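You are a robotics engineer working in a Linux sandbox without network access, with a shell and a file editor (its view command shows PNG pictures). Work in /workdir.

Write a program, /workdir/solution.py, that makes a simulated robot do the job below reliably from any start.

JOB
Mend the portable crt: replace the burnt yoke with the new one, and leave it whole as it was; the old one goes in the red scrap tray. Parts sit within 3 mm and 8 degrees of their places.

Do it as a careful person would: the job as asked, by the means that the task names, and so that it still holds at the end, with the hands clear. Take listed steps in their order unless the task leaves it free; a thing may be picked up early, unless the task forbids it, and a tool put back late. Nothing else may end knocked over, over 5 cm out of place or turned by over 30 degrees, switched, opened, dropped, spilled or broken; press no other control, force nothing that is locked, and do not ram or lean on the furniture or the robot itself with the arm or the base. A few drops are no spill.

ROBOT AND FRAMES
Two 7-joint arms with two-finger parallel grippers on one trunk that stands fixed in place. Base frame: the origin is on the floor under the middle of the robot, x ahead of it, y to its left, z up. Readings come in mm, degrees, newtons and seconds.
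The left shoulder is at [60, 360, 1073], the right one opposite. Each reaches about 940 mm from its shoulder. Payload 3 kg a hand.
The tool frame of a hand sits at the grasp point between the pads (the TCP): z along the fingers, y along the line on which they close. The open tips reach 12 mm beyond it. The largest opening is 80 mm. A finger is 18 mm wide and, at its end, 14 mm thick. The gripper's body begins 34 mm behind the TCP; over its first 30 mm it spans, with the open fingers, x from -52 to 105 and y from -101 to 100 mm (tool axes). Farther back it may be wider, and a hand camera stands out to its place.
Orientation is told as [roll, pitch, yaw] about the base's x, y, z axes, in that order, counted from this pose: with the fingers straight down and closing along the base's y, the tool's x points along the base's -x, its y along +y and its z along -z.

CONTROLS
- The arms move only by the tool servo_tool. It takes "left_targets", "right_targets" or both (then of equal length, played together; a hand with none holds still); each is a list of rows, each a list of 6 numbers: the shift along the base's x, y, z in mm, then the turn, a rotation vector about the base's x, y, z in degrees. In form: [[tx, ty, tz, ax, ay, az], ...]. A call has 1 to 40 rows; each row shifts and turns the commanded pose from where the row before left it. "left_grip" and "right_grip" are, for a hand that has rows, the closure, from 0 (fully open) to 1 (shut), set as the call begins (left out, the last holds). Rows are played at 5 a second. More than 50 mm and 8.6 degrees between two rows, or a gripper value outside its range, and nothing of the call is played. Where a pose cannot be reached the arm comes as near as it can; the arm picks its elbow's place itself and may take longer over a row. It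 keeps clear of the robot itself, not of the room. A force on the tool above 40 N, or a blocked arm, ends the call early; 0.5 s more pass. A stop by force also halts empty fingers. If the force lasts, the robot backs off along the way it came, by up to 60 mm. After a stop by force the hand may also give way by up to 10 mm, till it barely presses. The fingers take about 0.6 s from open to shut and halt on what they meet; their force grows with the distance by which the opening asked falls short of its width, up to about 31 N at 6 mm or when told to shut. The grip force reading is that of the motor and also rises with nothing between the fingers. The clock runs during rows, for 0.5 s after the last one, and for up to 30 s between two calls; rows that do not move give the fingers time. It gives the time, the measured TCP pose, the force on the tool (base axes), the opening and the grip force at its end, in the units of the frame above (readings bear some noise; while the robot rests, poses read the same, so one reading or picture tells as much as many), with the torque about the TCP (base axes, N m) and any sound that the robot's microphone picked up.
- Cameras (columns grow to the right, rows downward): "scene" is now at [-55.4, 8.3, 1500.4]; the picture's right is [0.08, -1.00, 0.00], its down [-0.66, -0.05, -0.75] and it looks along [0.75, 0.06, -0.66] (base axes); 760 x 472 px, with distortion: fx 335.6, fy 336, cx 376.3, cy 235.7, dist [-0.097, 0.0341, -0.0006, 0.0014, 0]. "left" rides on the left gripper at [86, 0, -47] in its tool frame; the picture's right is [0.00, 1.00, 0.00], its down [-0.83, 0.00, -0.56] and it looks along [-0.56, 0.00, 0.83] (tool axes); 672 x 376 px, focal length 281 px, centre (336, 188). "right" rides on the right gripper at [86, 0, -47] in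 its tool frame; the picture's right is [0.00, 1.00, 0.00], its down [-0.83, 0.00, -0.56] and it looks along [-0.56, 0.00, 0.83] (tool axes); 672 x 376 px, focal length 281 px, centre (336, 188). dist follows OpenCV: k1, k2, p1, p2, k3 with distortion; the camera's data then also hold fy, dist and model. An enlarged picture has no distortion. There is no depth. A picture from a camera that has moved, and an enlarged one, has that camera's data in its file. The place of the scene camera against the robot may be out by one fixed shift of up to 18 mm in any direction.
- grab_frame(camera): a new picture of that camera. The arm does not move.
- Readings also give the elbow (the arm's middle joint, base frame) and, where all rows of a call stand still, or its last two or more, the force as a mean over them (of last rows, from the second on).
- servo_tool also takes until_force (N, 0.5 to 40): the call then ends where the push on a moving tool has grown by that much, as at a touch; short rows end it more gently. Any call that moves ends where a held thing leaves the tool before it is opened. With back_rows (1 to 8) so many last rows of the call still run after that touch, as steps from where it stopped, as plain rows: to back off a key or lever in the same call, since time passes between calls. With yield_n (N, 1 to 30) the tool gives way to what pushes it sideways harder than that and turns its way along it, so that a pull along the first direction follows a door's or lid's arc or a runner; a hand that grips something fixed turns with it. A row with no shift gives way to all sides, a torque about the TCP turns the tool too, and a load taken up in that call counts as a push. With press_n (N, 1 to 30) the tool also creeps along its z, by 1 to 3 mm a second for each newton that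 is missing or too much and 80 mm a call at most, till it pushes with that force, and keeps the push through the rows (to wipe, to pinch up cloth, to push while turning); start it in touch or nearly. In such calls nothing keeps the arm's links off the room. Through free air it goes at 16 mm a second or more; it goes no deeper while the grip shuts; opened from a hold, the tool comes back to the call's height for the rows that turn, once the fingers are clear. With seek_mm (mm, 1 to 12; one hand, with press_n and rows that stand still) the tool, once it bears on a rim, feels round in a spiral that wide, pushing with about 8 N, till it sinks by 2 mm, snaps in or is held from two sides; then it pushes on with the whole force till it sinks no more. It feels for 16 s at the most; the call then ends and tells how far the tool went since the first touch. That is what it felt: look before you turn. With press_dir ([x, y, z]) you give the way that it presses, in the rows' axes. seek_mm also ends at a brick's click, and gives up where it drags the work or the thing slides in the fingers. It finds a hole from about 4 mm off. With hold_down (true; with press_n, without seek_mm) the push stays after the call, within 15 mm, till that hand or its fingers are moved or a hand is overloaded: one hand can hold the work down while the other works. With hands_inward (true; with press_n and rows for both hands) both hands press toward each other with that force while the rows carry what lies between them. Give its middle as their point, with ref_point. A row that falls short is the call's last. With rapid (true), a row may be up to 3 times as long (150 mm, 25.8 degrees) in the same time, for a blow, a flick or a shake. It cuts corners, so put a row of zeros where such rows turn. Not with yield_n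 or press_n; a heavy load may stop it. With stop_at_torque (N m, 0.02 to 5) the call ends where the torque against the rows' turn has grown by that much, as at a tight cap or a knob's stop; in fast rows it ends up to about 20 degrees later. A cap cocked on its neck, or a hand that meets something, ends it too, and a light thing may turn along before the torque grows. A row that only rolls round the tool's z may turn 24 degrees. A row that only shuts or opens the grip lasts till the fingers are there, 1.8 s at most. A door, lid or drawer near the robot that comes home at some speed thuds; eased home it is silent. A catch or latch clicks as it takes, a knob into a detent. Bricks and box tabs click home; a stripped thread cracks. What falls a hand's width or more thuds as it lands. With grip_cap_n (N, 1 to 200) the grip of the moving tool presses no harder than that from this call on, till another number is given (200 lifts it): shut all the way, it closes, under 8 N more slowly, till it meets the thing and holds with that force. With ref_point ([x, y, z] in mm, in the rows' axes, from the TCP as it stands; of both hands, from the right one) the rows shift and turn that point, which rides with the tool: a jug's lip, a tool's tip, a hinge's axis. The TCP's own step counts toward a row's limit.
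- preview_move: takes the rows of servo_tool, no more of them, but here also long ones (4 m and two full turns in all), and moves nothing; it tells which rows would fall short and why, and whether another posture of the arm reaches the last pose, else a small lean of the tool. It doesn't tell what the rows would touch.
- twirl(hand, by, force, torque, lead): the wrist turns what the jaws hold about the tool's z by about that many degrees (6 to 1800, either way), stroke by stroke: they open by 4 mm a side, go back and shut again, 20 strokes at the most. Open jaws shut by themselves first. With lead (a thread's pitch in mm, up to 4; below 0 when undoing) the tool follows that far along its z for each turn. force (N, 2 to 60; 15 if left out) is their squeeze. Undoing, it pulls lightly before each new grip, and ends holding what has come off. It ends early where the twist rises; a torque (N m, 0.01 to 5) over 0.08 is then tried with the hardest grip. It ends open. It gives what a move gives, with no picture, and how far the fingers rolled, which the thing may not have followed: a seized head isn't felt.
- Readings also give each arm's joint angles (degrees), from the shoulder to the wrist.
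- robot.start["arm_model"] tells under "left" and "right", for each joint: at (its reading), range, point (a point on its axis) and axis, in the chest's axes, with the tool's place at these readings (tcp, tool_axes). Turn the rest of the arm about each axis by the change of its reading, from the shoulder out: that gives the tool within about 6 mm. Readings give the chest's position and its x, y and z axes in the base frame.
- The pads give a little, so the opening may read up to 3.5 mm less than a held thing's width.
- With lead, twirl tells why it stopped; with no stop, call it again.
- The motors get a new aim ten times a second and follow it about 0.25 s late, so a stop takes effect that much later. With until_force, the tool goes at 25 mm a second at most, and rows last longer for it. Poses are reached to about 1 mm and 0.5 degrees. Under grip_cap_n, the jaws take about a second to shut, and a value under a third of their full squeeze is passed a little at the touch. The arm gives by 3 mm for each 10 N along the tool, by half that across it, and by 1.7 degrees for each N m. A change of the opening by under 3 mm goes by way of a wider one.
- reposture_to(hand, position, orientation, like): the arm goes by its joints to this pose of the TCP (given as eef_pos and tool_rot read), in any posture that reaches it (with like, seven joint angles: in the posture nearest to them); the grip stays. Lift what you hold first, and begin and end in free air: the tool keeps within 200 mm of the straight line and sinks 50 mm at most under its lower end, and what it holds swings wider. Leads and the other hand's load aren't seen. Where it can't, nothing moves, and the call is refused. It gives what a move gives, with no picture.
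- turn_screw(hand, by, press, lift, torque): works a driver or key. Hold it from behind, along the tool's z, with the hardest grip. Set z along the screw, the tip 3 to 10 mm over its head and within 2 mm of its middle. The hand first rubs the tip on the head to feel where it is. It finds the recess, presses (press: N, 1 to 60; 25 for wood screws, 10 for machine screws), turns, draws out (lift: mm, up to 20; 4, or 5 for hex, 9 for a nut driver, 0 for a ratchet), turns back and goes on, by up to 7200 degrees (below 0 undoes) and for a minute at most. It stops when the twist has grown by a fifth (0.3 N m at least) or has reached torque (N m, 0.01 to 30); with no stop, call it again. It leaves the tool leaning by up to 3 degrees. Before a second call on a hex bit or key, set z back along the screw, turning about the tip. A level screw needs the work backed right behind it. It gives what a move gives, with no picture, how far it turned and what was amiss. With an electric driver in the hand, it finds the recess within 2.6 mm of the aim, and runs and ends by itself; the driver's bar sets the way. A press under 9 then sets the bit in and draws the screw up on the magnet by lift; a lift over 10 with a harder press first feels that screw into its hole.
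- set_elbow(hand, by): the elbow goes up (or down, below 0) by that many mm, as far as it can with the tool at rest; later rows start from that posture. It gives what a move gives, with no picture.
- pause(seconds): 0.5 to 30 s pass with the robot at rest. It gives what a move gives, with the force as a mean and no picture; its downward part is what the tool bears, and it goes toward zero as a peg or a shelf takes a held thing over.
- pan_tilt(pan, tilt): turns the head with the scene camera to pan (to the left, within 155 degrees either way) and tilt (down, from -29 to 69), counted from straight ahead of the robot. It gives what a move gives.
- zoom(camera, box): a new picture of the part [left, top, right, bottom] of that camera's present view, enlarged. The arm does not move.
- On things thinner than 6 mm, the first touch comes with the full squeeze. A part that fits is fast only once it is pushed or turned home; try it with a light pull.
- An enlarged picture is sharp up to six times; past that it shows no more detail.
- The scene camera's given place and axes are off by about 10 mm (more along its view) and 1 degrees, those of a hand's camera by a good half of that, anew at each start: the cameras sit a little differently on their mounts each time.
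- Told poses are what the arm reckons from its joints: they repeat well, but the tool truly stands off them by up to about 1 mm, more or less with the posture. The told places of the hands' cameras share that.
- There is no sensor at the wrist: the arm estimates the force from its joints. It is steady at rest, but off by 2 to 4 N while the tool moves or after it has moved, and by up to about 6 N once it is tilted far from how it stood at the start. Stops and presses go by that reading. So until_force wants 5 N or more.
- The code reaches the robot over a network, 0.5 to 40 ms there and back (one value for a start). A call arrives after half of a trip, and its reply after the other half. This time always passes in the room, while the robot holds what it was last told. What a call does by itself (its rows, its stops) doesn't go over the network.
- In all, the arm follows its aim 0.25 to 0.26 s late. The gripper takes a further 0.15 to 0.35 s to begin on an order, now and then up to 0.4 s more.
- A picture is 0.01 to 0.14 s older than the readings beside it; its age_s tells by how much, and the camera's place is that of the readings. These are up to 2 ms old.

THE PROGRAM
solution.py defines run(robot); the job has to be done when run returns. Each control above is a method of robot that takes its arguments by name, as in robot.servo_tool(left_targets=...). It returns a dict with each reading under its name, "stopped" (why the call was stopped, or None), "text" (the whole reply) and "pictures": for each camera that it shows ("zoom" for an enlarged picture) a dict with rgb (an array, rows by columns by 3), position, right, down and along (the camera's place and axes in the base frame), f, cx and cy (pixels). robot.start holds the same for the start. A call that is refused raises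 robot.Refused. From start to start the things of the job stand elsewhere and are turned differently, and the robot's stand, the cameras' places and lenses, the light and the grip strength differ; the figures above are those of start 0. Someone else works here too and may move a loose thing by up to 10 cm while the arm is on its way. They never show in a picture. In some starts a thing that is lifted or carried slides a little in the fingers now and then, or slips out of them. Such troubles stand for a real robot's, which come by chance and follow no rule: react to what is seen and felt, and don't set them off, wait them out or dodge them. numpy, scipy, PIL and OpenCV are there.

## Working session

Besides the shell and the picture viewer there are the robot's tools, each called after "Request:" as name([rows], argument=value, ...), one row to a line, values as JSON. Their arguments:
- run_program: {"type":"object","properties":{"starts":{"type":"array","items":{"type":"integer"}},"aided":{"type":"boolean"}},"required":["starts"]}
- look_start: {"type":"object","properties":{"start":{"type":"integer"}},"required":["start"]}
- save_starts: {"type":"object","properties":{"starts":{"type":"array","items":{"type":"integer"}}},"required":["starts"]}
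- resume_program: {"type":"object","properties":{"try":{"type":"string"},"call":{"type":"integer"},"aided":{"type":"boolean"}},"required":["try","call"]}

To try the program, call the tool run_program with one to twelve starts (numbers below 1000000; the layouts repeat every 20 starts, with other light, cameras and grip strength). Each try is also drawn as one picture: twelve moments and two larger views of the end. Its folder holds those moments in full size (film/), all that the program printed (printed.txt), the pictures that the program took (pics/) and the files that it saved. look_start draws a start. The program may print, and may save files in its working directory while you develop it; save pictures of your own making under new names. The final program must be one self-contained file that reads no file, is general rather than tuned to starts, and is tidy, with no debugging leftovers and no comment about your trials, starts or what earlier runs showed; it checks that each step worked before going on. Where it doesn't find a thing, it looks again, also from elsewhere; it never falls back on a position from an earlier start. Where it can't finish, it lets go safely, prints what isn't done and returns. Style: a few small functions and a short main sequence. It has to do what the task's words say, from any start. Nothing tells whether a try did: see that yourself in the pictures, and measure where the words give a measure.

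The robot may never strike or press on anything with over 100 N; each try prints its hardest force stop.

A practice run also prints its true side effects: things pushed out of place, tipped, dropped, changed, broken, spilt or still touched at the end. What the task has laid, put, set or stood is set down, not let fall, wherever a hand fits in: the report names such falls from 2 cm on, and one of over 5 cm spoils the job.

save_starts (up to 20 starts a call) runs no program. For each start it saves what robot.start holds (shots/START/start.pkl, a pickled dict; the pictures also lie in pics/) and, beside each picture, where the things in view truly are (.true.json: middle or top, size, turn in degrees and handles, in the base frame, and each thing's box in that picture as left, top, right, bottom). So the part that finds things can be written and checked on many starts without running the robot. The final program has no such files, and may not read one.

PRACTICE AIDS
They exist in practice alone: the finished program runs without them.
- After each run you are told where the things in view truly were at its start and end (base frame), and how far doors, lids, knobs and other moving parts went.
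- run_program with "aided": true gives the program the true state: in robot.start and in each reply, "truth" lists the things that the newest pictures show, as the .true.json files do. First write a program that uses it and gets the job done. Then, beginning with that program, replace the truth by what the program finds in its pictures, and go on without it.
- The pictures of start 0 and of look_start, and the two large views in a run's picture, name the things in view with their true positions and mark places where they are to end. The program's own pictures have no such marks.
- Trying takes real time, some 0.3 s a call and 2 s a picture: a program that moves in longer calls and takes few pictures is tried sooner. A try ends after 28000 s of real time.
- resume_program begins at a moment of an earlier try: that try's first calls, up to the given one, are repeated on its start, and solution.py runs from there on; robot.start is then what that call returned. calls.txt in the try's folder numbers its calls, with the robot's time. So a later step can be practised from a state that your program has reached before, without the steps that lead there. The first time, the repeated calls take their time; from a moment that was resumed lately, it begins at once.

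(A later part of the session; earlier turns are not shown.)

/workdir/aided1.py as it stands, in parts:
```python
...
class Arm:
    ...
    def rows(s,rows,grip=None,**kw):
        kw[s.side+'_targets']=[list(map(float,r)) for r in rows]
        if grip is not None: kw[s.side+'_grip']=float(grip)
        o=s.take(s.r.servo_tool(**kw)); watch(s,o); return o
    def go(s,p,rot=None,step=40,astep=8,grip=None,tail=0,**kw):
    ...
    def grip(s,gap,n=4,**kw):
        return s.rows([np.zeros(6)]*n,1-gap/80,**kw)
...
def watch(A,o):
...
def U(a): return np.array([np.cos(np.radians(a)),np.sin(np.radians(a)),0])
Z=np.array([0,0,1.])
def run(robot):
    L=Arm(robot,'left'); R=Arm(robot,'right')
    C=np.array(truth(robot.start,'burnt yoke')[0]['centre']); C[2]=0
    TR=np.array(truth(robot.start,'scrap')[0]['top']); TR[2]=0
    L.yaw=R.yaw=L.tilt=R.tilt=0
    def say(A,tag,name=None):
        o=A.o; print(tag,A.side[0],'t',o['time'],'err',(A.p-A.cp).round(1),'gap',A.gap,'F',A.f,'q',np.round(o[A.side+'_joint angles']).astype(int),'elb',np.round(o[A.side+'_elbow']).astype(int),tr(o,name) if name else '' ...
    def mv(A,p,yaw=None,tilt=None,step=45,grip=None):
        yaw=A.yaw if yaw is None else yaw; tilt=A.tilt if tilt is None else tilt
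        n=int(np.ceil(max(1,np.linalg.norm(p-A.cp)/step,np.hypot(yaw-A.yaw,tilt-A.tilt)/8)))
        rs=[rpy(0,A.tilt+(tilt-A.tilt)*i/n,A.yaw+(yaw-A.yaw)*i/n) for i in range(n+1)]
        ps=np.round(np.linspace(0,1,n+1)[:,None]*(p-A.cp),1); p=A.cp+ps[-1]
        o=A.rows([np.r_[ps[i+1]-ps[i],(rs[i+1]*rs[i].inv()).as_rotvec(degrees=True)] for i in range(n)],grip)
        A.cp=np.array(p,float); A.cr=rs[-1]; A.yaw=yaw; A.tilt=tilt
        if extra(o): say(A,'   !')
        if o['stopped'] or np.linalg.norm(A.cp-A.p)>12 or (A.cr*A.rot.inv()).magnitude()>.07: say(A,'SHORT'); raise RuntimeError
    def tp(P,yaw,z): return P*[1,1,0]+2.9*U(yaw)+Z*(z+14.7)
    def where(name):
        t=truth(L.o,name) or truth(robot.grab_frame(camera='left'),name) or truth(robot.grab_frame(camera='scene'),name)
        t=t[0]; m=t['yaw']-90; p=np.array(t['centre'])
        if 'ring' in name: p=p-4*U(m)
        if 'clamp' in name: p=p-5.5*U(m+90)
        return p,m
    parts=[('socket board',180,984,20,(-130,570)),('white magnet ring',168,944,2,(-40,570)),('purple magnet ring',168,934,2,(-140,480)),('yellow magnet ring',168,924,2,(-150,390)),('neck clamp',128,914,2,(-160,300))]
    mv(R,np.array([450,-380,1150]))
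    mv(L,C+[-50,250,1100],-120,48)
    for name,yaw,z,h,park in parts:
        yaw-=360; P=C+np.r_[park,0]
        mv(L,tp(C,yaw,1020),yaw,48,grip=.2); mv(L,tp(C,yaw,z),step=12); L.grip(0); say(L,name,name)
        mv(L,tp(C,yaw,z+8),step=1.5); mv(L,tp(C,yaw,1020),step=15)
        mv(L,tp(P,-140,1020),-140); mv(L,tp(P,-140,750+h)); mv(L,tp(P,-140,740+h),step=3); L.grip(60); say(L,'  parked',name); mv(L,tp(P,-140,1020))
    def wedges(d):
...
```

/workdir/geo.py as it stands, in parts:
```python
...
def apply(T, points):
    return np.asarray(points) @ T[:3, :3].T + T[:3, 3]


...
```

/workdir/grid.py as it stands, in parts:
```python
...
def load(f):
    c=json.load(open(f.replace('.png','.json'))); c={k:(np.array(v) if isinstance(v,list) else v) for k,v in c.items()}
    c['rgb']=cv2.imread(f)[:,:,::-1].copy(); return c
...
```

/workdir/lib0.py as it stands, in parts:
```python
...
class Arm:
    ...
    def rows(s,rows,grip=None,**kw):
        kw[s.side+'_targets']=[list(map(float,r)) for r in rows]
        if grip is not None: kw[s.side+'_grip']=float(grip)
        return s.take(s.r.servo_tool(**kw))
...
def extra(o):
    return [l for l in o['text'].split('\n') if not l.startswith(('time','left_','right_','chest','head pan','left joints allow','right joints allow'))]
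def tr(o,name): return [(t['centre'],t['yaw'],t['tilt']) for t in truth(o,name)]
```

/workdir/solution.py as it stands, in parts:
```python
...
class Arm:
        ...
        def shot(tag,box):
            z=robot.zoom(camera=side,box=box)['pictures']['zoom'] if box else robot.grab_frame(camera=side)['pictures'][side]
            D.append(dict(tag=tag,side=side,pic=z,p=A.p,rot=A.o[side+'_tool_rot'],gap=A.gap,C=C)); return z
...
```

View /workdir/tmp/m.png

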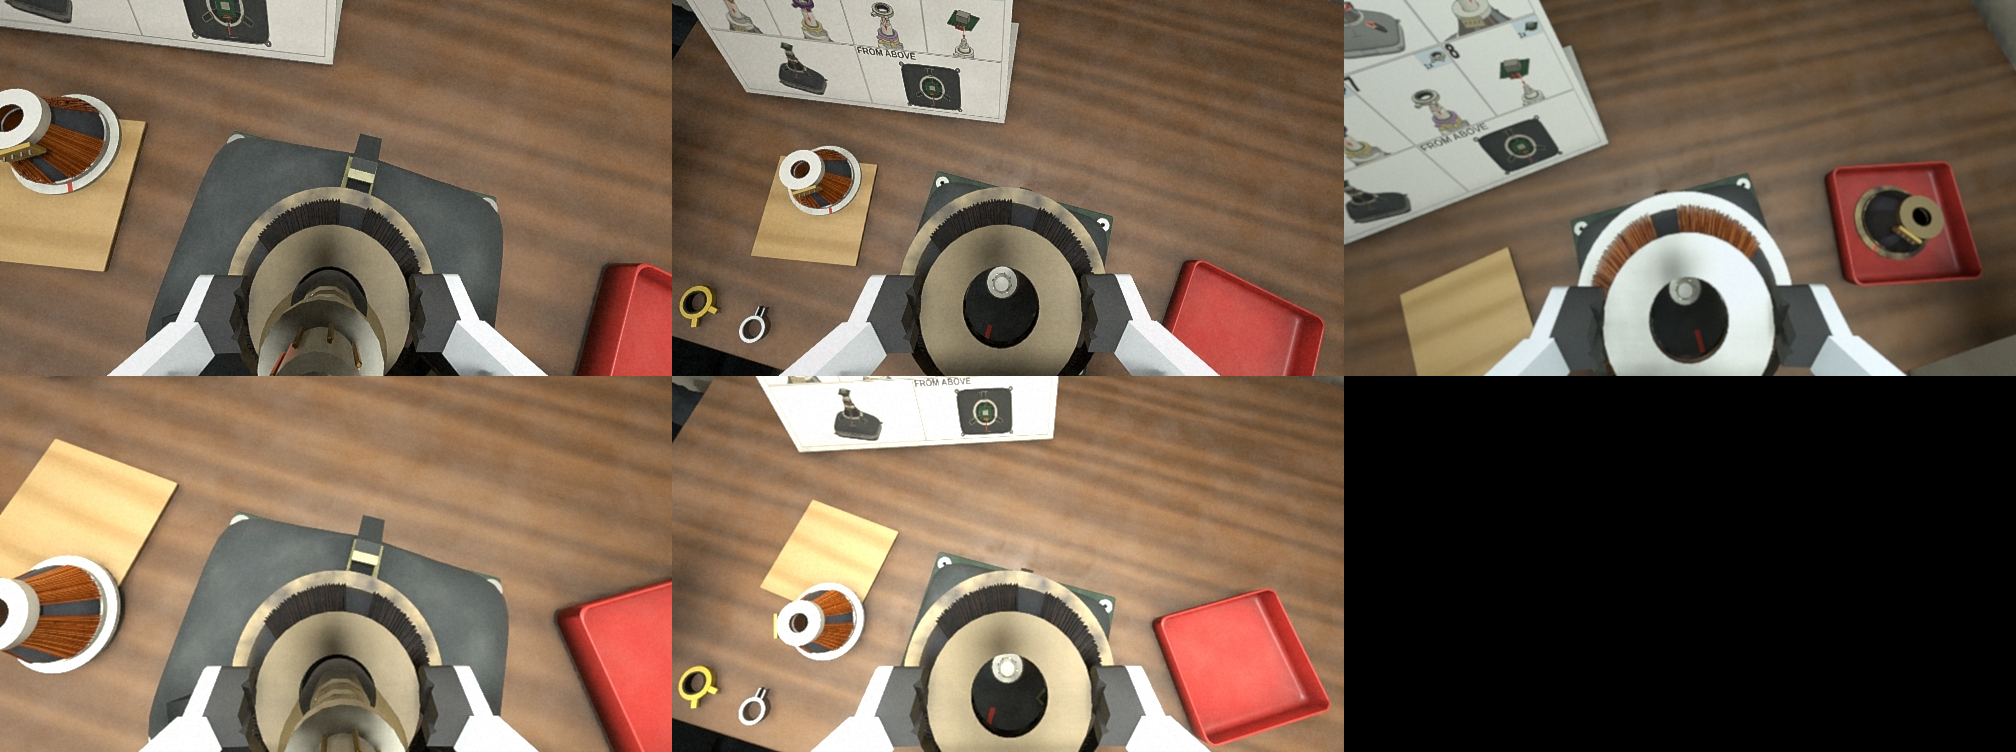

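```bash
cd /workdir && python3 - <<'E'
s=open('aided1.py').read()
s=s[:s.index("    parts=[('socket board'")].replace('def run(robot):','D=[]\ndef run(robot):\n    try: job(robot)\n    except Exception as e: print("EXC",repr(e))\n    for d in D: d["pic"]=dict(d["pic"],rgb=cv2.imencode(".png",d["pic"]["rgb"])[1])\n    pickle.dump(D,open("data.pkl","wb"))\ndef job(robot):').replace('; watch(s,o)','')
s+='''    def shot(A,tag,P=None,r=45,box=None):
        if P is not None:
            c=A.rot.inv().apply(P-A.p)-[-86,0,47]; d=c@[.5627,0,-.8266]; u=336+281*c[1]/d; v=188+281*(c@[.8266,0,.5627])/d; h=281*r/d
            box=[int(x) for x in (max(0,u-h),max(0,v-h),min(672,u+h),min(376,v+h))]
        o=robot.zoom(camera=A.side,box=box) if box else robot.grab_frame(camera=A.side)
        D.append(dict(tag=tag,side=A.side,pic=o['pictures']['zoom' if box else A.side],p=o[A.side+'_eef_pos'],rot=o[A.side+'_tool_rot'],gap=o[A.side+'_finger_gap'],C=C,truth=o['truth'],box=box,P=P))
    parts=[('socket board',180,984,20,(-130,570)),('white magnet ring',180,943,1,(-40,570)),('purple magnet ring',180,933,1,(-140,480)),('yellow magnet ring',180,923,1,(-150,390)),('neck clamp',128,913,1,(-160,300))]
    mv(R,C+[-100,-300,1100],90,34); shot(R,'fingers',box=[100,215,572,376]); shot(R,'survey')
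    mv(R,np.array([450,-380,1150]),60,0)
    def survey(): mv(L,C+[-60,330,1100],-90,34,grip=0); shot(L,'survey')
    survey(); shot(L,'fingers',box=[100,215,572,376])
    mv(L,C+[-50,250,1100],-120,48)
    for name,yaw,z,h,park in parts:
        yaw-=360; P=C+np.r_[park,0]
        mv(L,tp(C+45*U(180),-180,1020),-180,48,grip=0); shot(L,'home:'+name,C+Z*z)
        mv(L,tp(C,yaw,1020),yaw,48,grip=.2); mv(L,tp(C,yaw,z),step=12); L.grip(0)
        mv(L,tp(C,yaw,z+8),step=1.5); mv(L,tp(C,yaw,1020),step=15); mv(L,tp(C,-170,1020),-170)
        mv(L,tp(P,-140,1020),-140); mv(L,tp(P,-140,755+h)); mv(L,tp(P,-140,741+h),step=2,); L.grip(70); mv(L,tp(P,-140,790+h)); mv(L,tp(P+45*U(-140),-140,790+h)); shot(L,'table:'+name,P+Z*(745+h)); mv(L,tp(P,-140,1020))
    survey()
    def wedges(d):
        for az in (120,0,-120):
            A=L if az==120 or (az==0 and C[1]>=0) else R
            yaw=az-180 if A is L else az+180
            s=U(az)*.951-Z*.309; home=C+U(az)*68+Z*871
            a,b=(home,home+9*s) if d else (home+9*s,home)
            mv(A,C+U(az)*76+Z*1020,yaw,0,grip=.4); mv(A,C+U(az)*76+Z*885,step=20); shot(A,'wedge:%d:%d'%(az,1-d),C+U(az)*68+Z*855,40); mv(A,a,step=6); A.grip(0)
            mv(A,b+Z*.7,step=1)
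            A.grip(48); mv(A,C+U(az)*76+Z*885,step=10); shot(A,'wedge:%d:%d'%(az,d),C+U(az)*68+Z*855,40); mv(A,C+U(az)*76+Z*1020)
            mv(A,np.array([560,300 if A is L else -300,1100]),-90 if A is L else 90)
    wedges(True)
    mv(R,tp(C+60*U(180),180,1000),180,48,grip=0); shot(R,'home:burnt yoke',C+Z*880,70)
    mv(R,tp(C,180,1000)); mv(R,tp(C,180,904),step=12); R.grip(0)
    mv(R,tp(C,180,1045),step=10); shot(R,'tray'); mv(R,tp(TR,140,1045),140); mv(R,tp(TR,140,800)); mv(R,tp(TR,140,791),step=3); R.grip(80); mv(R,tp(TR,140,900)); mv(R,tp(TR+50*U(140),140,900)); shot(R,'table:burnt yoke',TR+Z*760,130); mv(R,tp(TR,140,1100)); mv(R,np.array([450,-380,1150]),60,0)
    N,m=where('new yoke'); mv(L,tp(N+45*U(-120),-120,900),-120,40,grip=0); N,m=where('new yoke'); shot(L,'table:new yoke',N,75)
    y0=(m+230)%360-230; y1=-150
    if y0>20: y0-=180; y1=30
    elif y0<-160: y0+=180; y1=30
    mv(L,N*[1,1,0]+Z*900,y0,0); mv(L,N*[1,1,0]+Z*850); shot(L,'table:new yoke',N,75); mv(L,N+Z*31,step=8); L.grip(0); mv(L,N+Z*120); P=C+[50,480,0]; mv(L,P+Z*890,y1); mv(L,P+Z*805); mv(L,P+Z*798,step=2); L.grip(80); mv(L,P+Z*900)
    N,m=where('new yoke'); y=(m+300)%360-300
    mv(L,tp(N+45*U(y),y,900),y,48); mv(L,tp(N+45*U(y),y,840)); shot(L,'table:new yoke',N,75); mv(L,tp(N,y,820)); mv(L,tp(N,y,787),step=12); L.grip(0); mv(L,tp(N,y,1045)); mv(L,tp(C+90*U(180),-180,1035),-180)
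    shot(L,'held:new yoke',C+90*U(180)+Z*1020,65); shot(L,'neck:0',C+Z*970,30); shot(L,'full')
    mv(L,tp(C,-180,1035)); mv(L,tp(C,-180,912),step=8); mv(L,tp(C,-180,903),step=1.5)
    L.grip(80); mv(L,tp(C,-180,1000),step=15); mv(L,tp(C+60*U(180),-180,1000)); shot(L,'home:new yoke',C+Z*880,70); mv(L,tp(C,-180,1020))
    wedges(False)
    mv(L,C+[-50,250,1100],-120,48)
    for k,(name,yaw,z,h,park) in enumerate(parts[::-1]):
        yaw-=360; P=C+np.r_[park,0]
        mv(L,tp(P,-140,1020),-140,grip=.2); mv(L,tp(P,-140,800)); P,m=where(name); y=(m+yaw-180+320)%360-320
        mv(L,tp(P,y,770),y); mv(L,tp(P,y,741+h),step=3); L.grip(0); mv(L,tp(P,y,1020)); mv(L,tp(C+60*U(yaw),yaw,1020),yaw); mv(L,tp(C+60*U(yaw),yaw,988+h))
        shot(L,'held:'+name,C+60*U(yaw)+Z*(990+h),45); shot(L,'neck:%d'%(k+1),C+Z*970,30)
        mv(L,tp(C,yaw,988+h)); mv(L,tp(C,yaw,z+3),step=6); mv(L,tp(C,yaw,z+(1 if 'ring' in name else -2)),step=1)
        L.grip(70); mv(L,tp(C,yaw,1010),step=15); mv(L,tp(C+45*U(180),-180,1010),-180); shot(L,'home:'+name,C+Z*z)
    print('finished')
'''
open('solution.py','w').write(s); open('tmp/collect.py','w').write(s)
E
```

```text
(no output)
```

Request:
run_program(starts=[13,3,11,22], aided=true)

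```text
start 13: the program ran to its end; ended at 3 s after 2 calls; force stops 0; side effects: none; picture: runs/010_start13/film.png
truly, at the start (base frame, mm): new yoke middle [643.0, 190.0, 773.0], turned -56.0 degrees; yoke wedge middle [557.0, -156.0, 853.0], turned -120.0 degrees; yoke wedge middle [655.0, -100.0, 853.0], turned 0.0 degrees; yoke wedge middle [557.0, -44.0, 853.0], turned 120.0 degrees; yellow magnet ring middle [586.0, -100.0, 927.0], turned -90.0 degrees; purple magnet ring middle [586.0, -100.0, 937.0], turned -90.0 degrees; white magnet ring middle [586.0, -100.0, 947.0], turned -90.0 degrees; neck clamp middle [590.0, -106.0, 917.0], turned -90.0 degrees; socket board middle [590.0, -100.0, 979.0], turned -90.0 degrees; burnt yoke middle [590.0, -100.0, 884.0], turned -90.0 degrees; scrap top [574.0, -409.0, 744.0], turned -102.0 degrees; yoke board middle [600.0, 187.0, 743.0], turned -81.0 degrees; tube leaflet middle [869.0, 178.0, 873.0], turned -83.0 degrees; portable tube middle [590.0, -100.0, 862.0], turned -90.0 degrees
truly, at the end (base frame, mm): new yoke middle [643.0, 190.0, 773.0], turned -56.0 degrees; yoke wedge middle [557.0, -156.0, 853.0], turned -120.0 degrees; yoke wedge middle [655.0, -100.0, 853.0], turned 0.0 degrees; yoke wedge middle [557.0, -44.0, 853.0], turned 120.0 degrees; yellow magnet ring middle [586.0, -100.0, 927.0], turned -90.0 degrees; purple magnet ring middle [586.0, -100.0, 937.0], turned -90.0 degrees; white magnet ring middle [586.0, -100.0, 947.0], turned -90.0 degrees; neck clamp middle [590.0, -106.0, 917.0], turned -90.0 degrees; socket board middle [590.0, -100.0, 979.0], turned -90.0 degrees; burnt yoke middle [590.0, -100.0, 884.0], turned -90.0 degrees; scrap top [574.0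, -409.0, 744.0], turned -102.0 degrees; red scrap tray middle [574.0, -409.0, 756.0], turned -102.0 degrees; yoke board middle [600.0, 187.0, 743.0], turned -81.0 degrees; tube leaflet middle [869.0, 178.0, 873.0], turned -83.0 degrees; portable tube middle [590.0, -100.0, 862.0], turned -90.0 degrees
EXC KeyError('right_eef_pos')

start 3: the program ran to its end; ended at 3 s after 2 calls; force stops 0; side effects: none; picture: runs/010_start3/film.png
truly, at the start (base frame, mm): new yoke middle [609.0, 205.0, 772.0], turned -157.0 degrees; yoke wedge middle [607.0, -106.0, 853.0], turned -120.0 degrees; yoke wedge middle [705.0, -50.0, 853.0], turned 0.0 degrees; yoke wedge middle [607.0, 6.0, 853.0], turned 120.0 degrees; yellow magnet ring middle [636.0, -50.0, 927.0], turned -90.0 degrees; purple magnet ring middle [636.0, -50.0, 937.0], turned -90.0 degrees; white magnet ring middle [636.0, -50.0, 947.0], turned -90.0 degrees; neck clamp middle [640.0, -56.0, 917.0], turned -90.0 degrees; socket board middle [640.0, -50.0, 979.0], turned -90.0 degrees; burnt yoke middle [640.0, -50.0, 884.0], turned -90.0 degrees; scrap top [704.0, -349.0, 744.0], turned -60.0 degrees; portable tube middle [640.0, -50.0, 862.0], turned -90.0 degrees
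truly, at the end (base frame, mm): new yoke middle [609.0, 205.0, 772.0], turned -157.0 degrees; yoke wedge middle [607.0, -106.0, 853.0], turned -120.0 degrees; yoke wedge middle [705.0, -50.0, 853.0], turned 0.0 degrees; yoke wedge middle [607.0, 6.0, 853.0], turned 120.0 degrees; yellow magnet ring middle [636.0, -50.0, 927.0], turned -90.0 degrees; purple magnet ring middle [636.0, -50.0, 937.0], turned -90.0 degrees; white magnet ring middle [636.0, -50.0, 947.0], turned -90.0 degrees; neck clamp middle [640.0, -56.0, 917.0], turned -90.0 degrees; socket board middle [640.0, -50.0, 979.0], turned -90.0 degrees; burnt yoke middle [640.0, -50.0, 884.0], turned -90.0 degrees; scrap top [704.0, -349.0, 744.0], turned -60.0 degrees; red scrap tray middle [704.0, -349.0, 756.0], turned -60.0 degrees; portable tube middle [640.0, -50.0, 862.0], turned -90.0 degrees
EXC KeyError('right_eef_pos')

start 11: the program ran to its end; ended at 3 s after 2 calls; force stops 0; side effects: none; picture: runs/010_start11/film.png
truly, at the start (base frame, mm): new yoke middle [744.0, 358.0, 771.0], turned 64.0 degrees; yoke wedge middle [657.0, -56.0, 853.0], turned -120.0 degrees; yoke wedge middle [755.0, 0.0, 853.0], turned 0.0 degrees; yoke wedge middle [657.0, 56.0, 853.0], turned 120.0 degrees; yellow magnet ring middle [686.0, 0.0, 927.0], turned -90.0 degrees; purple magnet ring middle [686.0, 0.0, 937.0], turned -90.0 degrees; white magnet ring middle [686.0, 0.0, 947.0], turned -90.0 degrees; neck clamp middle [690.0, -6.0, 917.0], turned -90.0 degrees; socket board middle [690.0, 0.0, 979.0], turned -90.0 degrees; burnt yoke middle [690.0, 0.0, 884.0], turned -90.0 degrees; scrap top [725.0, -327.0, 744.0], turned -53.0 degrees
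truly, at the end (base frame, mm): new yoke middle [744.0, 358.0, 771.0], turned 64.0 degrees; yoke wedge middle [657.0, -56.0, 853.0], turned -120.0 degrees; yoke wedge middle [755.0, 0.0, 853.0], turned 0.0 degrees; yoke wedge middle [657.0, 56.0, 853.0], turned 120.0 degrees; yellow magnet ring middle [686.0, 0.0, 927.0], turned -90.0 degrees; purple magnet ring middle [686.0, 0.0, 937.0], turned -90.0 degrees; white magnet ring middle [686.0, 0.0, 947.0], turned -90.0 degrees; neck clamp middle [690.0, -6.0, 917.0], turned -90.0 degrees; socket board middle [690.0, 0.0, 979.0], turned -90.0 degrees; burnt yoke middle [690.0, 0.0, 884.0], turned -90.0 degrees; scrap top [725.0, -327.0, 744.0], turned -53.0 degrees; red scrap tray middle [725.0, -327.0, 756.0], turned -53.0 degrees; portable tube middle [690.0, 0.0, 862.0], turned -90.0 degrees
EXC KeyError('right_eef_pos')

start 22: the program ran to its end; ended at 3 s after 2 calls; force stops 0; side effects: none; picture: runs/010_start22/film.png
truly, at the start (base frame, mm): new yoke middle [508.0, 379.0, 773.0], turned -136.0 degrees; yoke wedge middle [507.0, -6.0, 853.0], turned -120.0 degrees; yoke wedge middle [605.0, 50.0, 853.0], turned 0.0 degrees; yoke wedge middle [507.0, 106.0, 853.0], turned 120.0 degrees; yellow magnet ring middle [536.0, 50.0, 927.0], turned -90.0 degrees; purple magnet ring middle [536.0, 50.0, 937.0], turned -90.0 degrees; white magnet ring middle [536.0, 50.0, 947.0], turned -90.0 degrees; neck clamp middle [540.0, 44.0, 917.0], turned -90.0 degrees; socket board middle [540.0, 50.0, 979.0], turned -90.0 degrees; burnt yoke middle [540.0, 50.0, 884.0], turned -90.0 degrees; scrap top [545.0, -256.0, 744.0], turned -61.0 degrees; portable tube middle [540.0, 50.0,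 862.0], turned -90.0 degrees; yoke board middle [524.0, 315.0, 743.0], turned -79.0 degrees; red scrap tray middle [545.0, -256.0, 756.0], turned -61.0 degrees; tube mat middle [540.0, 50.0, 744.0], turned -90.0 degrees
truly, at the end (base frame, mm): new yoke middle [508.0, 379.0, 773.0], turned -136.0 degrees; yoke wedge middle [507.0, -6.0, 853.0], turned -120.0 degrees; yoke wedge middle [605.0, 50.0, 853.0], turned 0.0 degrees; yoke wedge middle [507.0, 106.0, 853.0], turned 120.0 degrees; yellow magnet ring middle [536.0, 50.0, 927.0], turned -90.0 degrees; purple magnet ring middle [536.0, 50.0, 937.0], turned -90.0 degrees; white magnet ring middle [536.0, 50.0, 947.0], turned -90.0 degrees; neck clamp middle [540.0, 44.0, 917.0], turned -90.0 degrees; socket board middle [540.0, 50.0, 979.0], turned -90.0 degrees; burnt yoke middle [540.0, 50.0, 884.0], turned -90.0 degrees; scrap top [545.0, -256.0, 744.0], turned -61.0 degrees; red scrap tray middle [545.0, -256.0, 756.0], turned -61.0 degrees; yoke board middle [524.0, 315.0, 743.0], turned -79.0 degrees; portable tube middle [540.0, 50.0, 862.0], turned -90.0 degrees
EXC KeyError('right_eef_pos')
```

```bash
cd /workdir && sed -i "s/p=o\[A.side+'_eef_pos'\],rot=o\[A.side+'_tool_rot'\],gap=o\[A.side+'_finger_gap'\]/p=A.p,rot=A.o[A.side+'_tool_rot'],gap=A.gap/" solution.py && cp solution.py tmp/collect.py && grep -c "p=A.p,rot" solution.py
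```

```text
1
```

Request:
run_program(starts=[13,3,11,22], aided=true)

```text
start 13: the program ran to its end; ended at 338 s after 221 calls; force stops 0; side effects: none; picture: runs/011_start13/film.png
truly, at the start (base frame, mm): new yoke middle [643.0, 190.0, 773.0], turned -56.0 degrees; yoke wedge middle [557.0, -156.0, 853.0], turned -120.0 degrees; yoke wedge middle [655.0, -100.0, 853.0], turned 0.0 degrees; yoke wedge middle [557.0, -44.0, 853.0], turned 120.0 degrees; yellow magnet ring middle [586.0, -100.0, 927.0], turned -90.0 degrees; purple magnet ring middle [586.0, -100.0, 937.0], turned -90.0 degrees; white magnet ring middle [586.0, -100.0, 947.0], turned -90.0 degrees; neck clamp middle [590.0, -106.0, 917.0], turned -90.0 degrees; socket board middle [590.0, -100.0, 979.0], turned -90.0 degrees; burnt yoke middle [590.0, -100.0, 884.0], turned -90.0 degrees; scrap top [574.0, -409.0, 744.0], turned -102.0 degrees; yoke board middle [600.0, 187.0, 743.0], turned -81.0 degrees; tube leaflet middle [869.0, 178.0, 873.0], turned -83.0 degrees; portable tube middle [590.0, -100.0, 862.0], turned -90.0 degrees
truly, at the end (base frame, mm): new yoke middle [590.0, -100.0, 884.0], turned -91.0 degrees; yoke wedge middle [557.0, -158.0, 853.0], turned -120.0 degrees; yoke wedge middle [656.0, -101.0, 853.0], turned -1.0 degrees; yoke wedge middle [557.0, -44.0, 853.0], turned 120.0 degrees; yellow magnet ring middle [437.0, 287.0, 745.0], turned -50.0 degrees; purple magnet ring middle [447.0, 377.0, 745.0], turned -50.0 degrees; white magnet ring middle [548.0, 467.0, 745.0], turned -50.0 degrees; neck clamp middle [590.0, -106.0, 917.0], turned -90.0 degrees; burnt yoke middle [573.0, -410.0, 771.0], turned -130.0 degrees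; scrap top [574.0, -409.0, 744.0], turned -102.0 degrees; portable tube middle [590.0, -100.0, 862.0], turned -90.0 degrees; tube mat middle [590.0, -100.0, 744.0], turned -90.0 degrees; red scrap tray middle [574.0, -409.0, 756.0], turned -102.0 degrees; yoke board middle [600.0, 187.0, 743.0], turned -81.0 degrees
   ! l t 18.2 err [ 0.2 -0.3  0.5] gap 25.3 F [ 0.1 -1.2 -1.5] q [ 27  22  19 109 -78  38 -77] elb [ 216  249 1338]  ['heard: pop']
   ! l t 121.5 err [-0.2 -0.4  0.2] gap 31.4 F [ 2.1  0.6 -0.7] q [  34   32   -4  113  -56  -21 -138] elb [ 262  231 1295]  ['heard: pop']
   ! l t 331.7 err [-0.1  0.   2.5] gap 31.4 F [ 1.7 -0.4  5.9] q [   6   39   30   99 -127   -4  -81] elb [ 310  293 1272]  ['heard: snap']
   ! l t 337.8 err [5.6 1.1 0.8] gap 69.4 F [ 0.5  0.2 -0.9] q [  94   49  -64   82 -163  -33   38] elb [ 118   93 1252]  ['left hand out of reach, approached as far as the arm can: row 7 (row 7: joint 5, 6 at its end (1 is at the shoulder); short by 5.0 mm and 6.0 degrees)']
SHORT l t 337.8 err [5.6 1.1 0.8] gap 69.4 F [ 0.5  0.2 -0.9] q [  94   49  -64   82 -163  -33   38] elb [ 118   93 1252]  ['left hand out of reach, approached as far as the arm can: row 7 (row 7: joint 5, 6 at its end (1 is at the shoulder); short by 5.0 mm and 6.0 degrees)']
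EXC RuntimeError()

start 3: the program ran to its end; ended at 239 s after 153 calls; force stops 0; side effects: none; picture: runs/011_start3/film.png
truly, at the start (base frame, mm): new yoke middle [609.0, 205.0, 772.0], turned -157.0 degrees; yoke wedge middle [607.0, -106.0, 853.0], turned -120.0 degrees; yoke wedge middle [705.0, -50.0, 853.0], turned 0.0 degrees; yoke wedge middle [607.0, 6.0, 853.0], turned 120.0 degrees; yellow magnet ring middle [636.0, -50.0, 927.0], turned -90.0 degrees; purple magnet ring middle [636.0, -50.0, 937.0], turned -90.0 degrees; white magnet ring middle [636.0, -50.0, 947.0], turned -90.0 degrees; neck clamp middle [640.0, -56.0, 917.0], turned -90.0 degrees; socket board middle [640.0, -50.0, 979.0], turned -90.0 degrees; burnt yoke middle [640.0, -50.0, 884.0], turned -90.0 degrees; scrap top [704.0, -349.0, 744.0], turned -60.0 degrees; portable tube middle [640.0, -50.0, 862.0], turned -90.0 degrees
truly, at the end (base frame, mm): new yoke middle [579.0, 179.0, 767.0], turned -170.0 degrees; yoke wedge middle [603.0, -113.0, 851.0], turned -120.0 degrees; yoke wedge middle [714.0, -49.0, 850.0], turned 0.0 degrees; yoke wedge middle [604.0, 14.0, 850.0], turned 120.0 degrees; yellow magnet ring middle [487.0, 338.0, 745.0], turned -50.0 degrees; purple magnet ring middle [498.0, 427.0, 745.0], turned -50.0 degrees; white magnet ring middle [597.0, 517.0, 745.0], turned -50.0 degrees; neck clamp middle [485.0, 250.0, 745.0], turned 1.0 degrees; socket board middle [510.0, 520.0, 754.0], turned -50.0 degrees; burnt yoke middle [705.0, -349.0, 771.0], turned -130.0 degrees; scrap top [704.0, -349.0, 744.0], turned -60.0 degrees; yoke board middle [710.0, 241.0, 743.0], turned -92.0 degrees; portable tube middle [640.0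, -50.0, 862.0], turned -90.0 degrees; tube mat middle [640.0, -50.0, 744.0], turned -90.0 degrees; tube leaflet middle [1011.0, 193.0, 873.0], turned -71.0 degrees
   ! l t 17.9 err [0.3 0.  0.1] gap 25.4 F [ 1.   2.4 -2.9] q [ 27  22  11 108 -77  30 -81] elb [ 224  259 1337]  ['heard: pop']
   ! l t 123.7 err [-0.5 -0.7  0.4] gap 31.7 F [ 1.4  2.4 -1.6] q [   6   36   21  111  -58  -14 -152] elb [ 305  304 1281]  ['heard: pop']
   ! l t 239.3 err [ 1.9  3.7 -1. ] gap 79.5 F [1.7 1.4 0. ] q [ -49   49   54  107 -164  -33  -96] elb [ 289  520 1242]  ['left hand out of reach, approached as far as the arm can: row 37 (row 37: joint 5, 6 at its end (1 is at the shoulder); short by 4.0 mm and 7.0 degrees)']
SHORT l t 239.3 err [ 1.9  3.7 -1. ] gap 79.5 F [1.7 1.4 0. ] q [ -49   49   54  107 -164  -33  -96] elb [ 289  520 1242]  ['left hand out of reach, approached as far as the arm can: row 37 (row 37: joint 5, 6 at its end (1 is at the shoulder); short by 4.0 mm and 7.0 degrees)']
EXC RuntimeError()

start 11: the program ran to its end; ended at 362 s after 237 calls; force stops 0; side effects: none; picture: runs/011_start11/film.png
truly, at the start (base frame, mm): new yoke middle [744.0, 358.0, 771.0], turned 64.0 degrees; yoke wedge middle [657.0, -56.0, 853.0], turned -120.0 degrees; yoke wedge middle [755.0, 0.0, 853.0], turned 0.0 degrees; yoke wedge middle [657.0, 56.0, 853.0], turned 120.0 degrees; yellow magnet ring middle [686.0, 0.0, 927.0], turned -90.0 degrees; purple magnet ring middle [686.0, 0.0, 937.0], turned -90.0 degrees; white magnet ring middle [686.0, 0.0, 947.0], turned -90.0 degrees; neck clamp middle [690.0, -6.0, 917.0], turned -90.0 degrees; socket board middle [690.0, 0.0, 979.0], turned -90.0 degrees; burnt yoke middle [690.0, 0.0, 884.0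], turned -90.0 degrees; scrap top [725.0, -327.0, 744.0], turned -53.0 degrees
truly, at the end (base frame, mm): new yoke middle [690.0, 0.0, 884.0], turned -90.0 degrees; yoke wedge middle [658.0, -57.0, 853.0], turned -120.0 degrees; yoke wedge middle [756.0, 1.0, 853.0], turned 1.0 degrees; yoke wedge middle [658.0, 56.0, 853.0], turned 120.0 degrees; yellow magnet ring middle [686.0, 0.0, 927.0], turned -90.0 degrees; purple magnet ring middle [547.0, 478.0, 745.0], turned -50.0 degrees; white magnet ring middle [647.0, 567.0, 745.0], turned -50.0 degrees; neck clamp middle [690.0, -6.0, 917.0], turned -91.0 degrees; socket board middle [560.0, 570.0, 754.0], turned -50.0 degrees; burnt yoke middle [725.0, -327.0, 771.0], turned -130.0 degrees; scrap top [725.0, -327.0, 744.0], turned -53.0 degrees; portable tube middle [690.0, 0.0, 862.0], turned -90.0 degrees; tube mat middle [690.0, 0.0, 744.0], turned -90.0 degrees; red scrap tray middle [725.0, -327.0, 756.0], turned -53.0 degrees; yoke board middle [672.0, 292.0, 743.0], turned -103.0 degrees
   ! l t 18.1 err [ 0.2 -0.2  0.7] gap 25.4 F [ 0.4 -1.3 -0.4] q [ 19  24  12 106 -79  26 -85] elb [ 245  278 1330]  ['heard: pop']
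   ! l t 119.1 err [ 0.2 -0.1 -0.1] gap 31.7 F [0.4 0.  0.3] q [ -17   46   42  108  -59   -4 -166] elb [ 336  384 1246]  ['heard: pop']
   ! l t 333.1 err [-0.7  0.2  3.1] gap 31.4 F [1.4 0.9 6.7] q [   2   47   23   80 -144  -20  -70] elb [ 341  316 1234]  ['heard: snap']
   ! l t 362.1 err [ -0.2  -0.  -18.6] gap 70.0 F [-0.3 -0.2  1.1] q [  67   53  -53   68 -163  -33   33] elb [ 230  124 1222]  ['left hand out of reach, approached as far as the arm can: row 5 (row 5: joint 5, 6 at its end (1 is at the shoulder); short by 5.0 mm and 0.0 degrees)']
SHORT l t 362.1 err [ -0.2  -0.  -18.6] gap 70.0 F [-0.3 -0.2  1.1] q [  67   53  -53   68 -163  -33   33] elb [ 230  124 1222]  ['left hand out of reach, approached as far as the arm can: row 5 (row 5: joint 5, 6 at its end (1 is at the shoulder); short by 5.0 mm and 0.0 degrees)']
EXC RuntimeError()

start 22: the program ran to its end; ended at 45 s after 31 calls; force stops 0; side effects: none; picture: runs/011_start22/film.png
truly, at the start (base frame, mm): new yoke middle [508.0, 379.0, 773.0], turned -136.0 degrees; yoke wedge middle [507.0, -6.0, 853.0], turned -120.0 degrees; yoke wedge middle [605.0, 50.0, 853.0], turned 0.0 degrees; yoke wedge middle [507.0, 106.0, 853.0], turned 120.0 degrees; yellow magnet ring middle [536.0, 50.0, 927.0], turned -90.0 degrees; purple magnet ring middle [536.0, 50.0, 937.0], turned -90.0 degrees; white magnet ring middle [536.0, 50.0, 947.0], turned -90.0 degrees; neck clamp middle [540.0, 44.0, 917.0], turned -90.0 degrees; socket board middle [540.0, 50.0, 979.0], turned -90.0 degrees; burnt yoke middle [540.0, 50.0, 884.0], turned -90.0 degrees; scrap top [545.0, -256.0, 744.0], turned -61.0 degrees; portable tube middle [540.0, 50.0, 862.0], turned -90.0 degrees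; yoke board middle [524.0, 315.0, 743.0], turned -79.0 degrees; red scrap tray middle [545.0, -256.0, 756.0], turned -61.0 degrees; tube mat middle [540.0, 50.0, 744.0], turned -90.0 degrees
truly, at the end (base frame, mm): new yoke middle [508.0, 379.0, 773.0], turned -136.0 degrees; yoke wedge middle [513.0, -5.0, 853.0], turned -115.0 degrees; yoke wedge middle [608.0, 60.0, 853.0], turned 5.0 degrees; yoke wedge middle [503.0, 108.0, 853.0], turned 125.0 degrees; yellow magnet ring middle [538.0, 54.0, 927.0], turned -85.0 degrees; purple magnet ring middle [539.0, 53.0, 937.0], turned -86.0 degrees; white magnet ring middle [539.0, 54.0, 947.0], turned -90.0 degrees; neck clamp middle [542.0, 48.0, 917.0], turned -85.0 degrees; socket board middle [412.0, 622.0, 754.0], turned -50.0 degrees; burnt yoke middle [542.0, 54.0, 884.0], turned -86.0 degrees; scrap top [545.0, -256.0, 744.0], turned -61.0 degrees; portable tube middle [542.0, 54.0, 862.0], turned -85.0 degrees; tube mat middle [540.0, 50.0, 744.0], turned -90.0 degrees; yoke board middle [524.0, 315.0, 743.0], turned -79.0 degrees; red scrap tray middle [545.0, -256.0, 756.0], turned -61.0 degrees; tube leaflet middle [866.0, 278.0, 873.0], turned -104.0 degrees
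   ! l t 18.4 err [-0.1 -0.2  0.1] gap 25.4 F [ 1.8 -0.5 -1.4] q [ 20   1  14 135 -88  24 -68] elb [ 133  313 1388]  ['heard: pop']
   ! l t 45.3 err [  3.    0.7 -22. ] gap 0.0 F [0.8 0.  0.7] q [ 54   0 -21 135 -86  24 -71] elb [ 131  313 1388]  ['stopped in row 5 (left hand): the held thing left the tool; the commanded pose is now the measured one']
SHORT l t 45.3 err [  3.    0.7 -22. ] gap 0.0 F [0.8 0.  0.7] q [ 54   0 -21 135 -86  24 -71] elb [ 131  313 1388]  ['stopped in row 5 (left hand): the held thing left the tool; the commanded pose is now the measured one']
EXC RuntimeError()
```

```bash
cd /workdir; tail -12 runs/011_start22/calls.txt | cut -c1-260; python3 - <<'E'
import pickle
D=pickle.load(open('runs/011_start22/data.pkl','rb'))
for d in D: print(d['tag'],[(t['name'],t['centre'],t['yaw']) for t in d['truth'] if t['name'] in('burnt yoke','white magnet ring')])
s=pickle.load(open('shots/2/start.pkl','rb')); print(s['arm_model']); print(s['left_joint angles'],s['left_eef_pos'])
E
```

```text
20 30.1 s servo_tool
21 31.1 s servo_tool
22 31.8 s servo_tool
23 31.8 s zoom
24 33.5 s servo_tool
25 37.0 s servo_tool
26 37.0 s zoom
27 38.3 s servo_tool
28 40.3 s servo_tool
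29 42.2 s servo_tool
30 44.0 s servo_tool
31 45.3 s servo_tool
fingers [('white magnet ring', [536.0, 50.0, 947.0], -90.0), ('burnt yoke', [540.0, 50.0, 884.0], -90.0)]
survey [('white magnet ring', [536.0, 50.0, 947.0], -90.0), ('burnt yoke', [540.0, 50.0, 884.0], -90.0)]
survey [('white magnet ring', [536.0, 50.0, 947.0], -90.0), ('burnt yoke', [540.0, 50.0, 884.0], -90.0)]
fingers [('white magnet ring', [536.0, 50.0, 947.0], -90.0), ('burnt yoke', [540.0, 50.0, 884.0], -90.0)]
home:socket board [('white magnet ring', [536.0, 50.0, 947.0], -90.0), ('burnt yoke', [540.0, 50.0, 884.0], -90.0)]
table:socket board [('white magnet ring', [536.0, 50.0, 947.0], -90.0), ('burnt yoke', [540.0, 50.0, 884.0], -90.0)]
home:white magnet ring [('white magnet ring', [536.0, 50.0, 947.0], -90.0), ('burnt yoke', [540.0, 50.0, 884.0], -90.0)]
{'left': {'at': [-0.11, -9.24, -0.75, 106.8, -0.12, 82.43, -0.87], 'range': [[-164.0, 164.0], [-99.0, 99.0], [-164.0, 164.0], [6.0, 174.0], [-164.0, 164.0], [-33.0, 179.0], [-209.0, 119.0]], 'point': [[60.0, 360.0, 0.0], [60.0, 360.0, 0.0], [9.3, 359.9, 311.9], [90.7, 361.1, 325.1], [482.2, 367.0, 356.4], [482.2, 367.0, 356.4], [570.2, 368.3, 249.4]], 'axis': [[0.0, 0.0, -1.0], [-0.0018, 1.0, 0.0], [0.1606, 0.0003, -0.987], [-0.0148, 0.9999, -0.0021], [-0.9912, -0.0144, 0.1316], [-0.0145, 0.9999, -0.0001], [-0.0001, 0.0001, 1.0]], 'slides': [False, False, False, False, False, False, False], 'tcp': [570.2, 368.3, 149.4], 'tool_axes': [[-1.0, 0.0007, -0.0001], [0.0007, 1.0, -0.0001], [0.0001, -0.0001, -1.0]]}, 'right': {'at': [13.25, 5.39, 5.04, 93.28, -0.49, 81.32, 18.36], 'range': [[-164.0, 164.0], [-99.0, 99.0], [-164.0, 164.0], [6.0, 174.0], [-164.0, 164.0], [-33.0, 179.0], [-209.0, 119.0]], 'point': [[60.0, -360.0, 0.0], [60.0, -360.0, 0.0], [88.9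, -353.2, 314.6], [166.9, -327.4, 306.9], [539.2, -204.7, 330.7], [539.2, -204.7, 330.7], [622.8, -177.0, 223.7]], 'axis': [[0.0, 0.0, 1.0], [-0.2292, 0.9734, 0.0], [0.0915, 0.0215, 0.9956], [-0.3135, 0.9496, 0.0083], [0.9384, 0.3111, -0.1505], [-0.3147, 0.9492, -0.0003], [0.0006, -0.0001, -1.0]], 'slides': [False, False, False, False, False, False, False], 'tcp': [622.9, -177.0, 123.7], 'tool_axes': [[-1.0, 0.0003, -0.0006], [0.0003, 1.0, -0.0001], [0.0006, -0.0001, -1.0]]}}
[-0.1, -9.2, -0.8, 106.8, -0.1, 82.4, -0.9] [570.1, 368.2, 1222.4]
```

View /workdir/runs/011_start22/film.png

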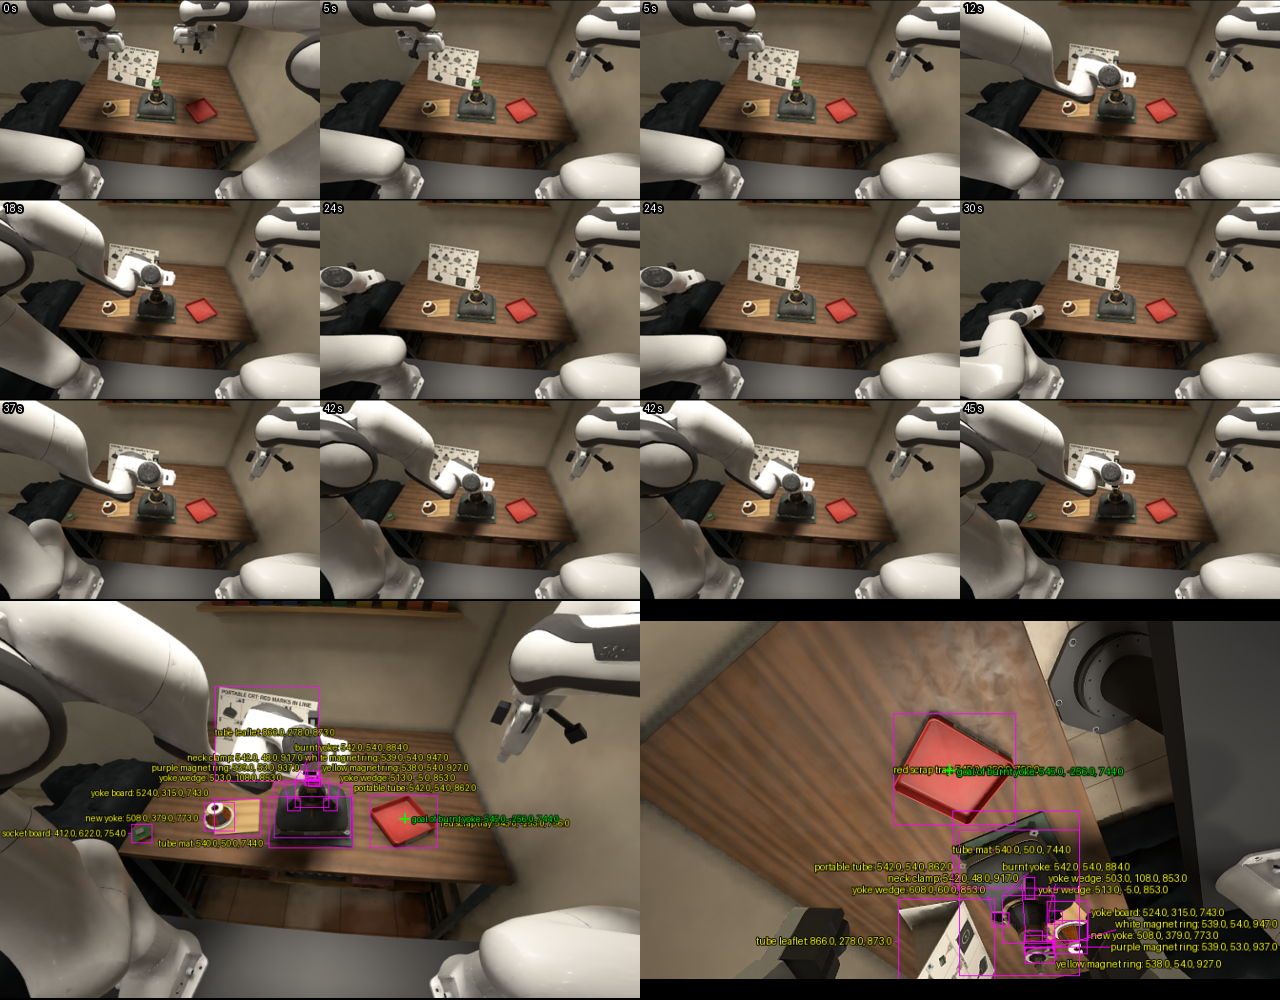

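```bash
cd /workdir && (cat lib0.py; cat <<'E'
def run(robot):
    L=Arm(robot,'left')
    def say(t):
        o=L.o; print(t,L.p,o['left_tool_rot'],L.gap,L.f,np.round(o['left_joint angles']).astype(int),tr(o,'white magnet ring'),tr(o,'burnt yoke'),extra(o))
    say('s'); L.grip(0); say('g')
    L.rows([[0,0,1.3,0,0,0]]*6); say('8')
    for k in range(6): L.rows([[0,0,8,0,0,0]]); say(k)
E
) > solution.py
```

```text
(no output)
```

Request:
resume_program(try="011_start22", call=28, aided=true)

```text
start 22: the program ran to its end; ended at 49 s after 8 calls; force stops 0; side effects: none; picture: runs/012_start22/film.png
truly, at the start (base frame, mm): new yoke middle [508.0, 379.0, 773.0], turned -136.0 degrees; yoke wedge middle [507.0, -6.0, 853.0], turned -120.0 degrees; yoke wedge middle [605.0, 50.0, 853.0], turned 0.0 degrees; yoke wedge middle [507.0, 106.0, 853.0], turned 120.0 degrees; yellow magnet ring middle [536.0, 50.0, 927.0], turned -90.0 degrees; purple magnet ring middle [536.0, 50.0, 937.0], turned -90.0 degrees; white magnet ring middle [536.0, 50.0, 947.0], turned -90.0 degrees; neck clamp middle [540.0, 44.0, 917.0], turned -90.0 degrees; socket board middle [540.0, 50.0, 979.0], turned -90.0 degrees; burnt yoke middle [540.0, 50.0, 884.0], turned -90.0 degrees; scrap top [545.0, -256.0, 744.0], turned -61.0 degrees; portable tube middle [540.0, 50.0, 862.0], turned -90.0 degrees; yoke board middle [524.0, 315.0, 743.0], turned -79.0 degrees; red scrap tray middle [545.0, -256.0, 756.0], turned -61.0 degrees; tube mat middle [540.0, 50.0, 744.0], turned -90.0 degrees
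truly, at the end (base frame, mm): new yoke middle [508.0, 379.0, 773.0], turned -136.0 degrees; yoke wedge middle [510.0, -5.0, 853.0], turned -117.0 degrees; yoke wedge middle [607.0, 56.0, 853.0], turned 3.0 degrees; yoke wedge middle [505.0, 108.0, 853.0], turned 123.0 degrees; yellow magnet ring middle [537.0, 53.0, 927.0], turned -86.0 degrees; purple magnet ring middle [537.0, 53.0, 937.0], turned -86.0 degrees; white magnet ring middle [537.0, 53.0, 947.0], turned -86.0 degrees; neck clamp middle [542.0, 47.0, 917.0], turned -87.0 degrees; socket board middle [412.0, 622.0, 754.0], turned -50.0 degrees; burnt yoke middle [542.0, 53.0, 884.0], turned -87.0 degrees; scrap top [545.0, -256.0, 744.0], turned -61.0 degrees; portable tube middle [541.0, 53.0, 862.0], turned -87.0 degrees; tube mat middle [540.0, 50.0, 744.0], turned -90.0 degrees; yoke board middle [524.0, 315.0, 743.0], turned -79.0 degrees; red scrap tray middle [545.0, -256.0, 756.0], turned -61.0 degrees; tube leaflet middle [866.0, 278.0, 873.0], turned -104.0 degrees
s [539.5  51.8 966.3] [-0.3, 47.8, 179.8] 63.4 [2.8 0.1 0.4] [ 55   6 -22 134 -95  22 -60] [([536.0, 50.0, 947.0], -90.0, 0)] [([540.0, 50.0, 884.0], -90.0, 0)] []
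g [539.3  50.1 967.1] [0.0, 47.9, 179.8] 21.8 [ 3.2 -2.5  2.4] [ 55   6 -22 134 -95  22 -60] [([536.0, 50.0, 947.0], -92.0, 0)] [([540.0, 50.0, 884.0], -90.0, 0)] []
8 [539.5  50.8 967.1] [0.0, 47.5, 179.9] 21.8 [  4.8  -2.7 -16.2] [ 55   6 -22 134 -94  22 -60] [([536.0, 51.0, 947.0], -91.0, 0)] [([540.0, 51.0, 885.0], -90.0, 0)] []
0 [541.7  52.2 980.2] [-0.2, 47.7, 179.8] 10.6 [ 8.7 -2.1 -5.3] [ 55   5 -22 134 -92  22 -63] [([536.0, 52.0, 947.0], -88.0, 0)] [([541.0, 52.0, 885.0], -87.0, 0)] []
1 [540.9  52.3 982.6] [-0.5, 47.6, 179.7] 10.9 [  4.6  -1.8 -18.8] [ 55   4 -22 134 -91  22 -64] [([536.0, 53.0, 948.0], -87.0, 0)] [([540.0, 53.0, 885.0], -87.0, 1)] []
2 [539.8  51.7 999.6] [-0.3, 47.8, 179.8] 0.0 [ 2.6 -0.4 -0.2] [ 55   2 -22 135 -88  23 -68] [([537.0, 53.0, 947.0], -86.0, 0)] [([542.0, 53.0, 884.0], -87.0, 0)] ['stopped in row 1 (left hand): the held thing left the tool; the commanded pose is now the measured one']
3 [ 539.8   51.9 1006.8] [-0.3, 47.8, 179.8] 0.0 [1.5 1.  0.2] [ 55   1 -22 135 -87  24 -70] [([537.0, 53.0, 947.0], -86.0, 0)] [([542.0, 53.0, 884.0], -87.0, 0)] []
4 [ 540.    51.8 1014.3] [-0.3, 47.8, 179.8] 0.0 [ 2.   0.4 -1.1] [ 55   0 -22 135 -85  24 -72] [([537.0, 53.0, 947.0], -86.0, 0)] [([542.0, 53.0, 884.0], -87.0, 0)] []
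5 [ 540.1   51.9 1023.2] [-0.3, 47.8, 179.8] 0.0 [2.1 0.5 0.4] [ 55  -1 -22 135 -84  24 -74] [([537.0, 53.0, 947.0], -86.0, 0)] [([542.0, 53.0, 884.0], -87.0, 0)] []
```

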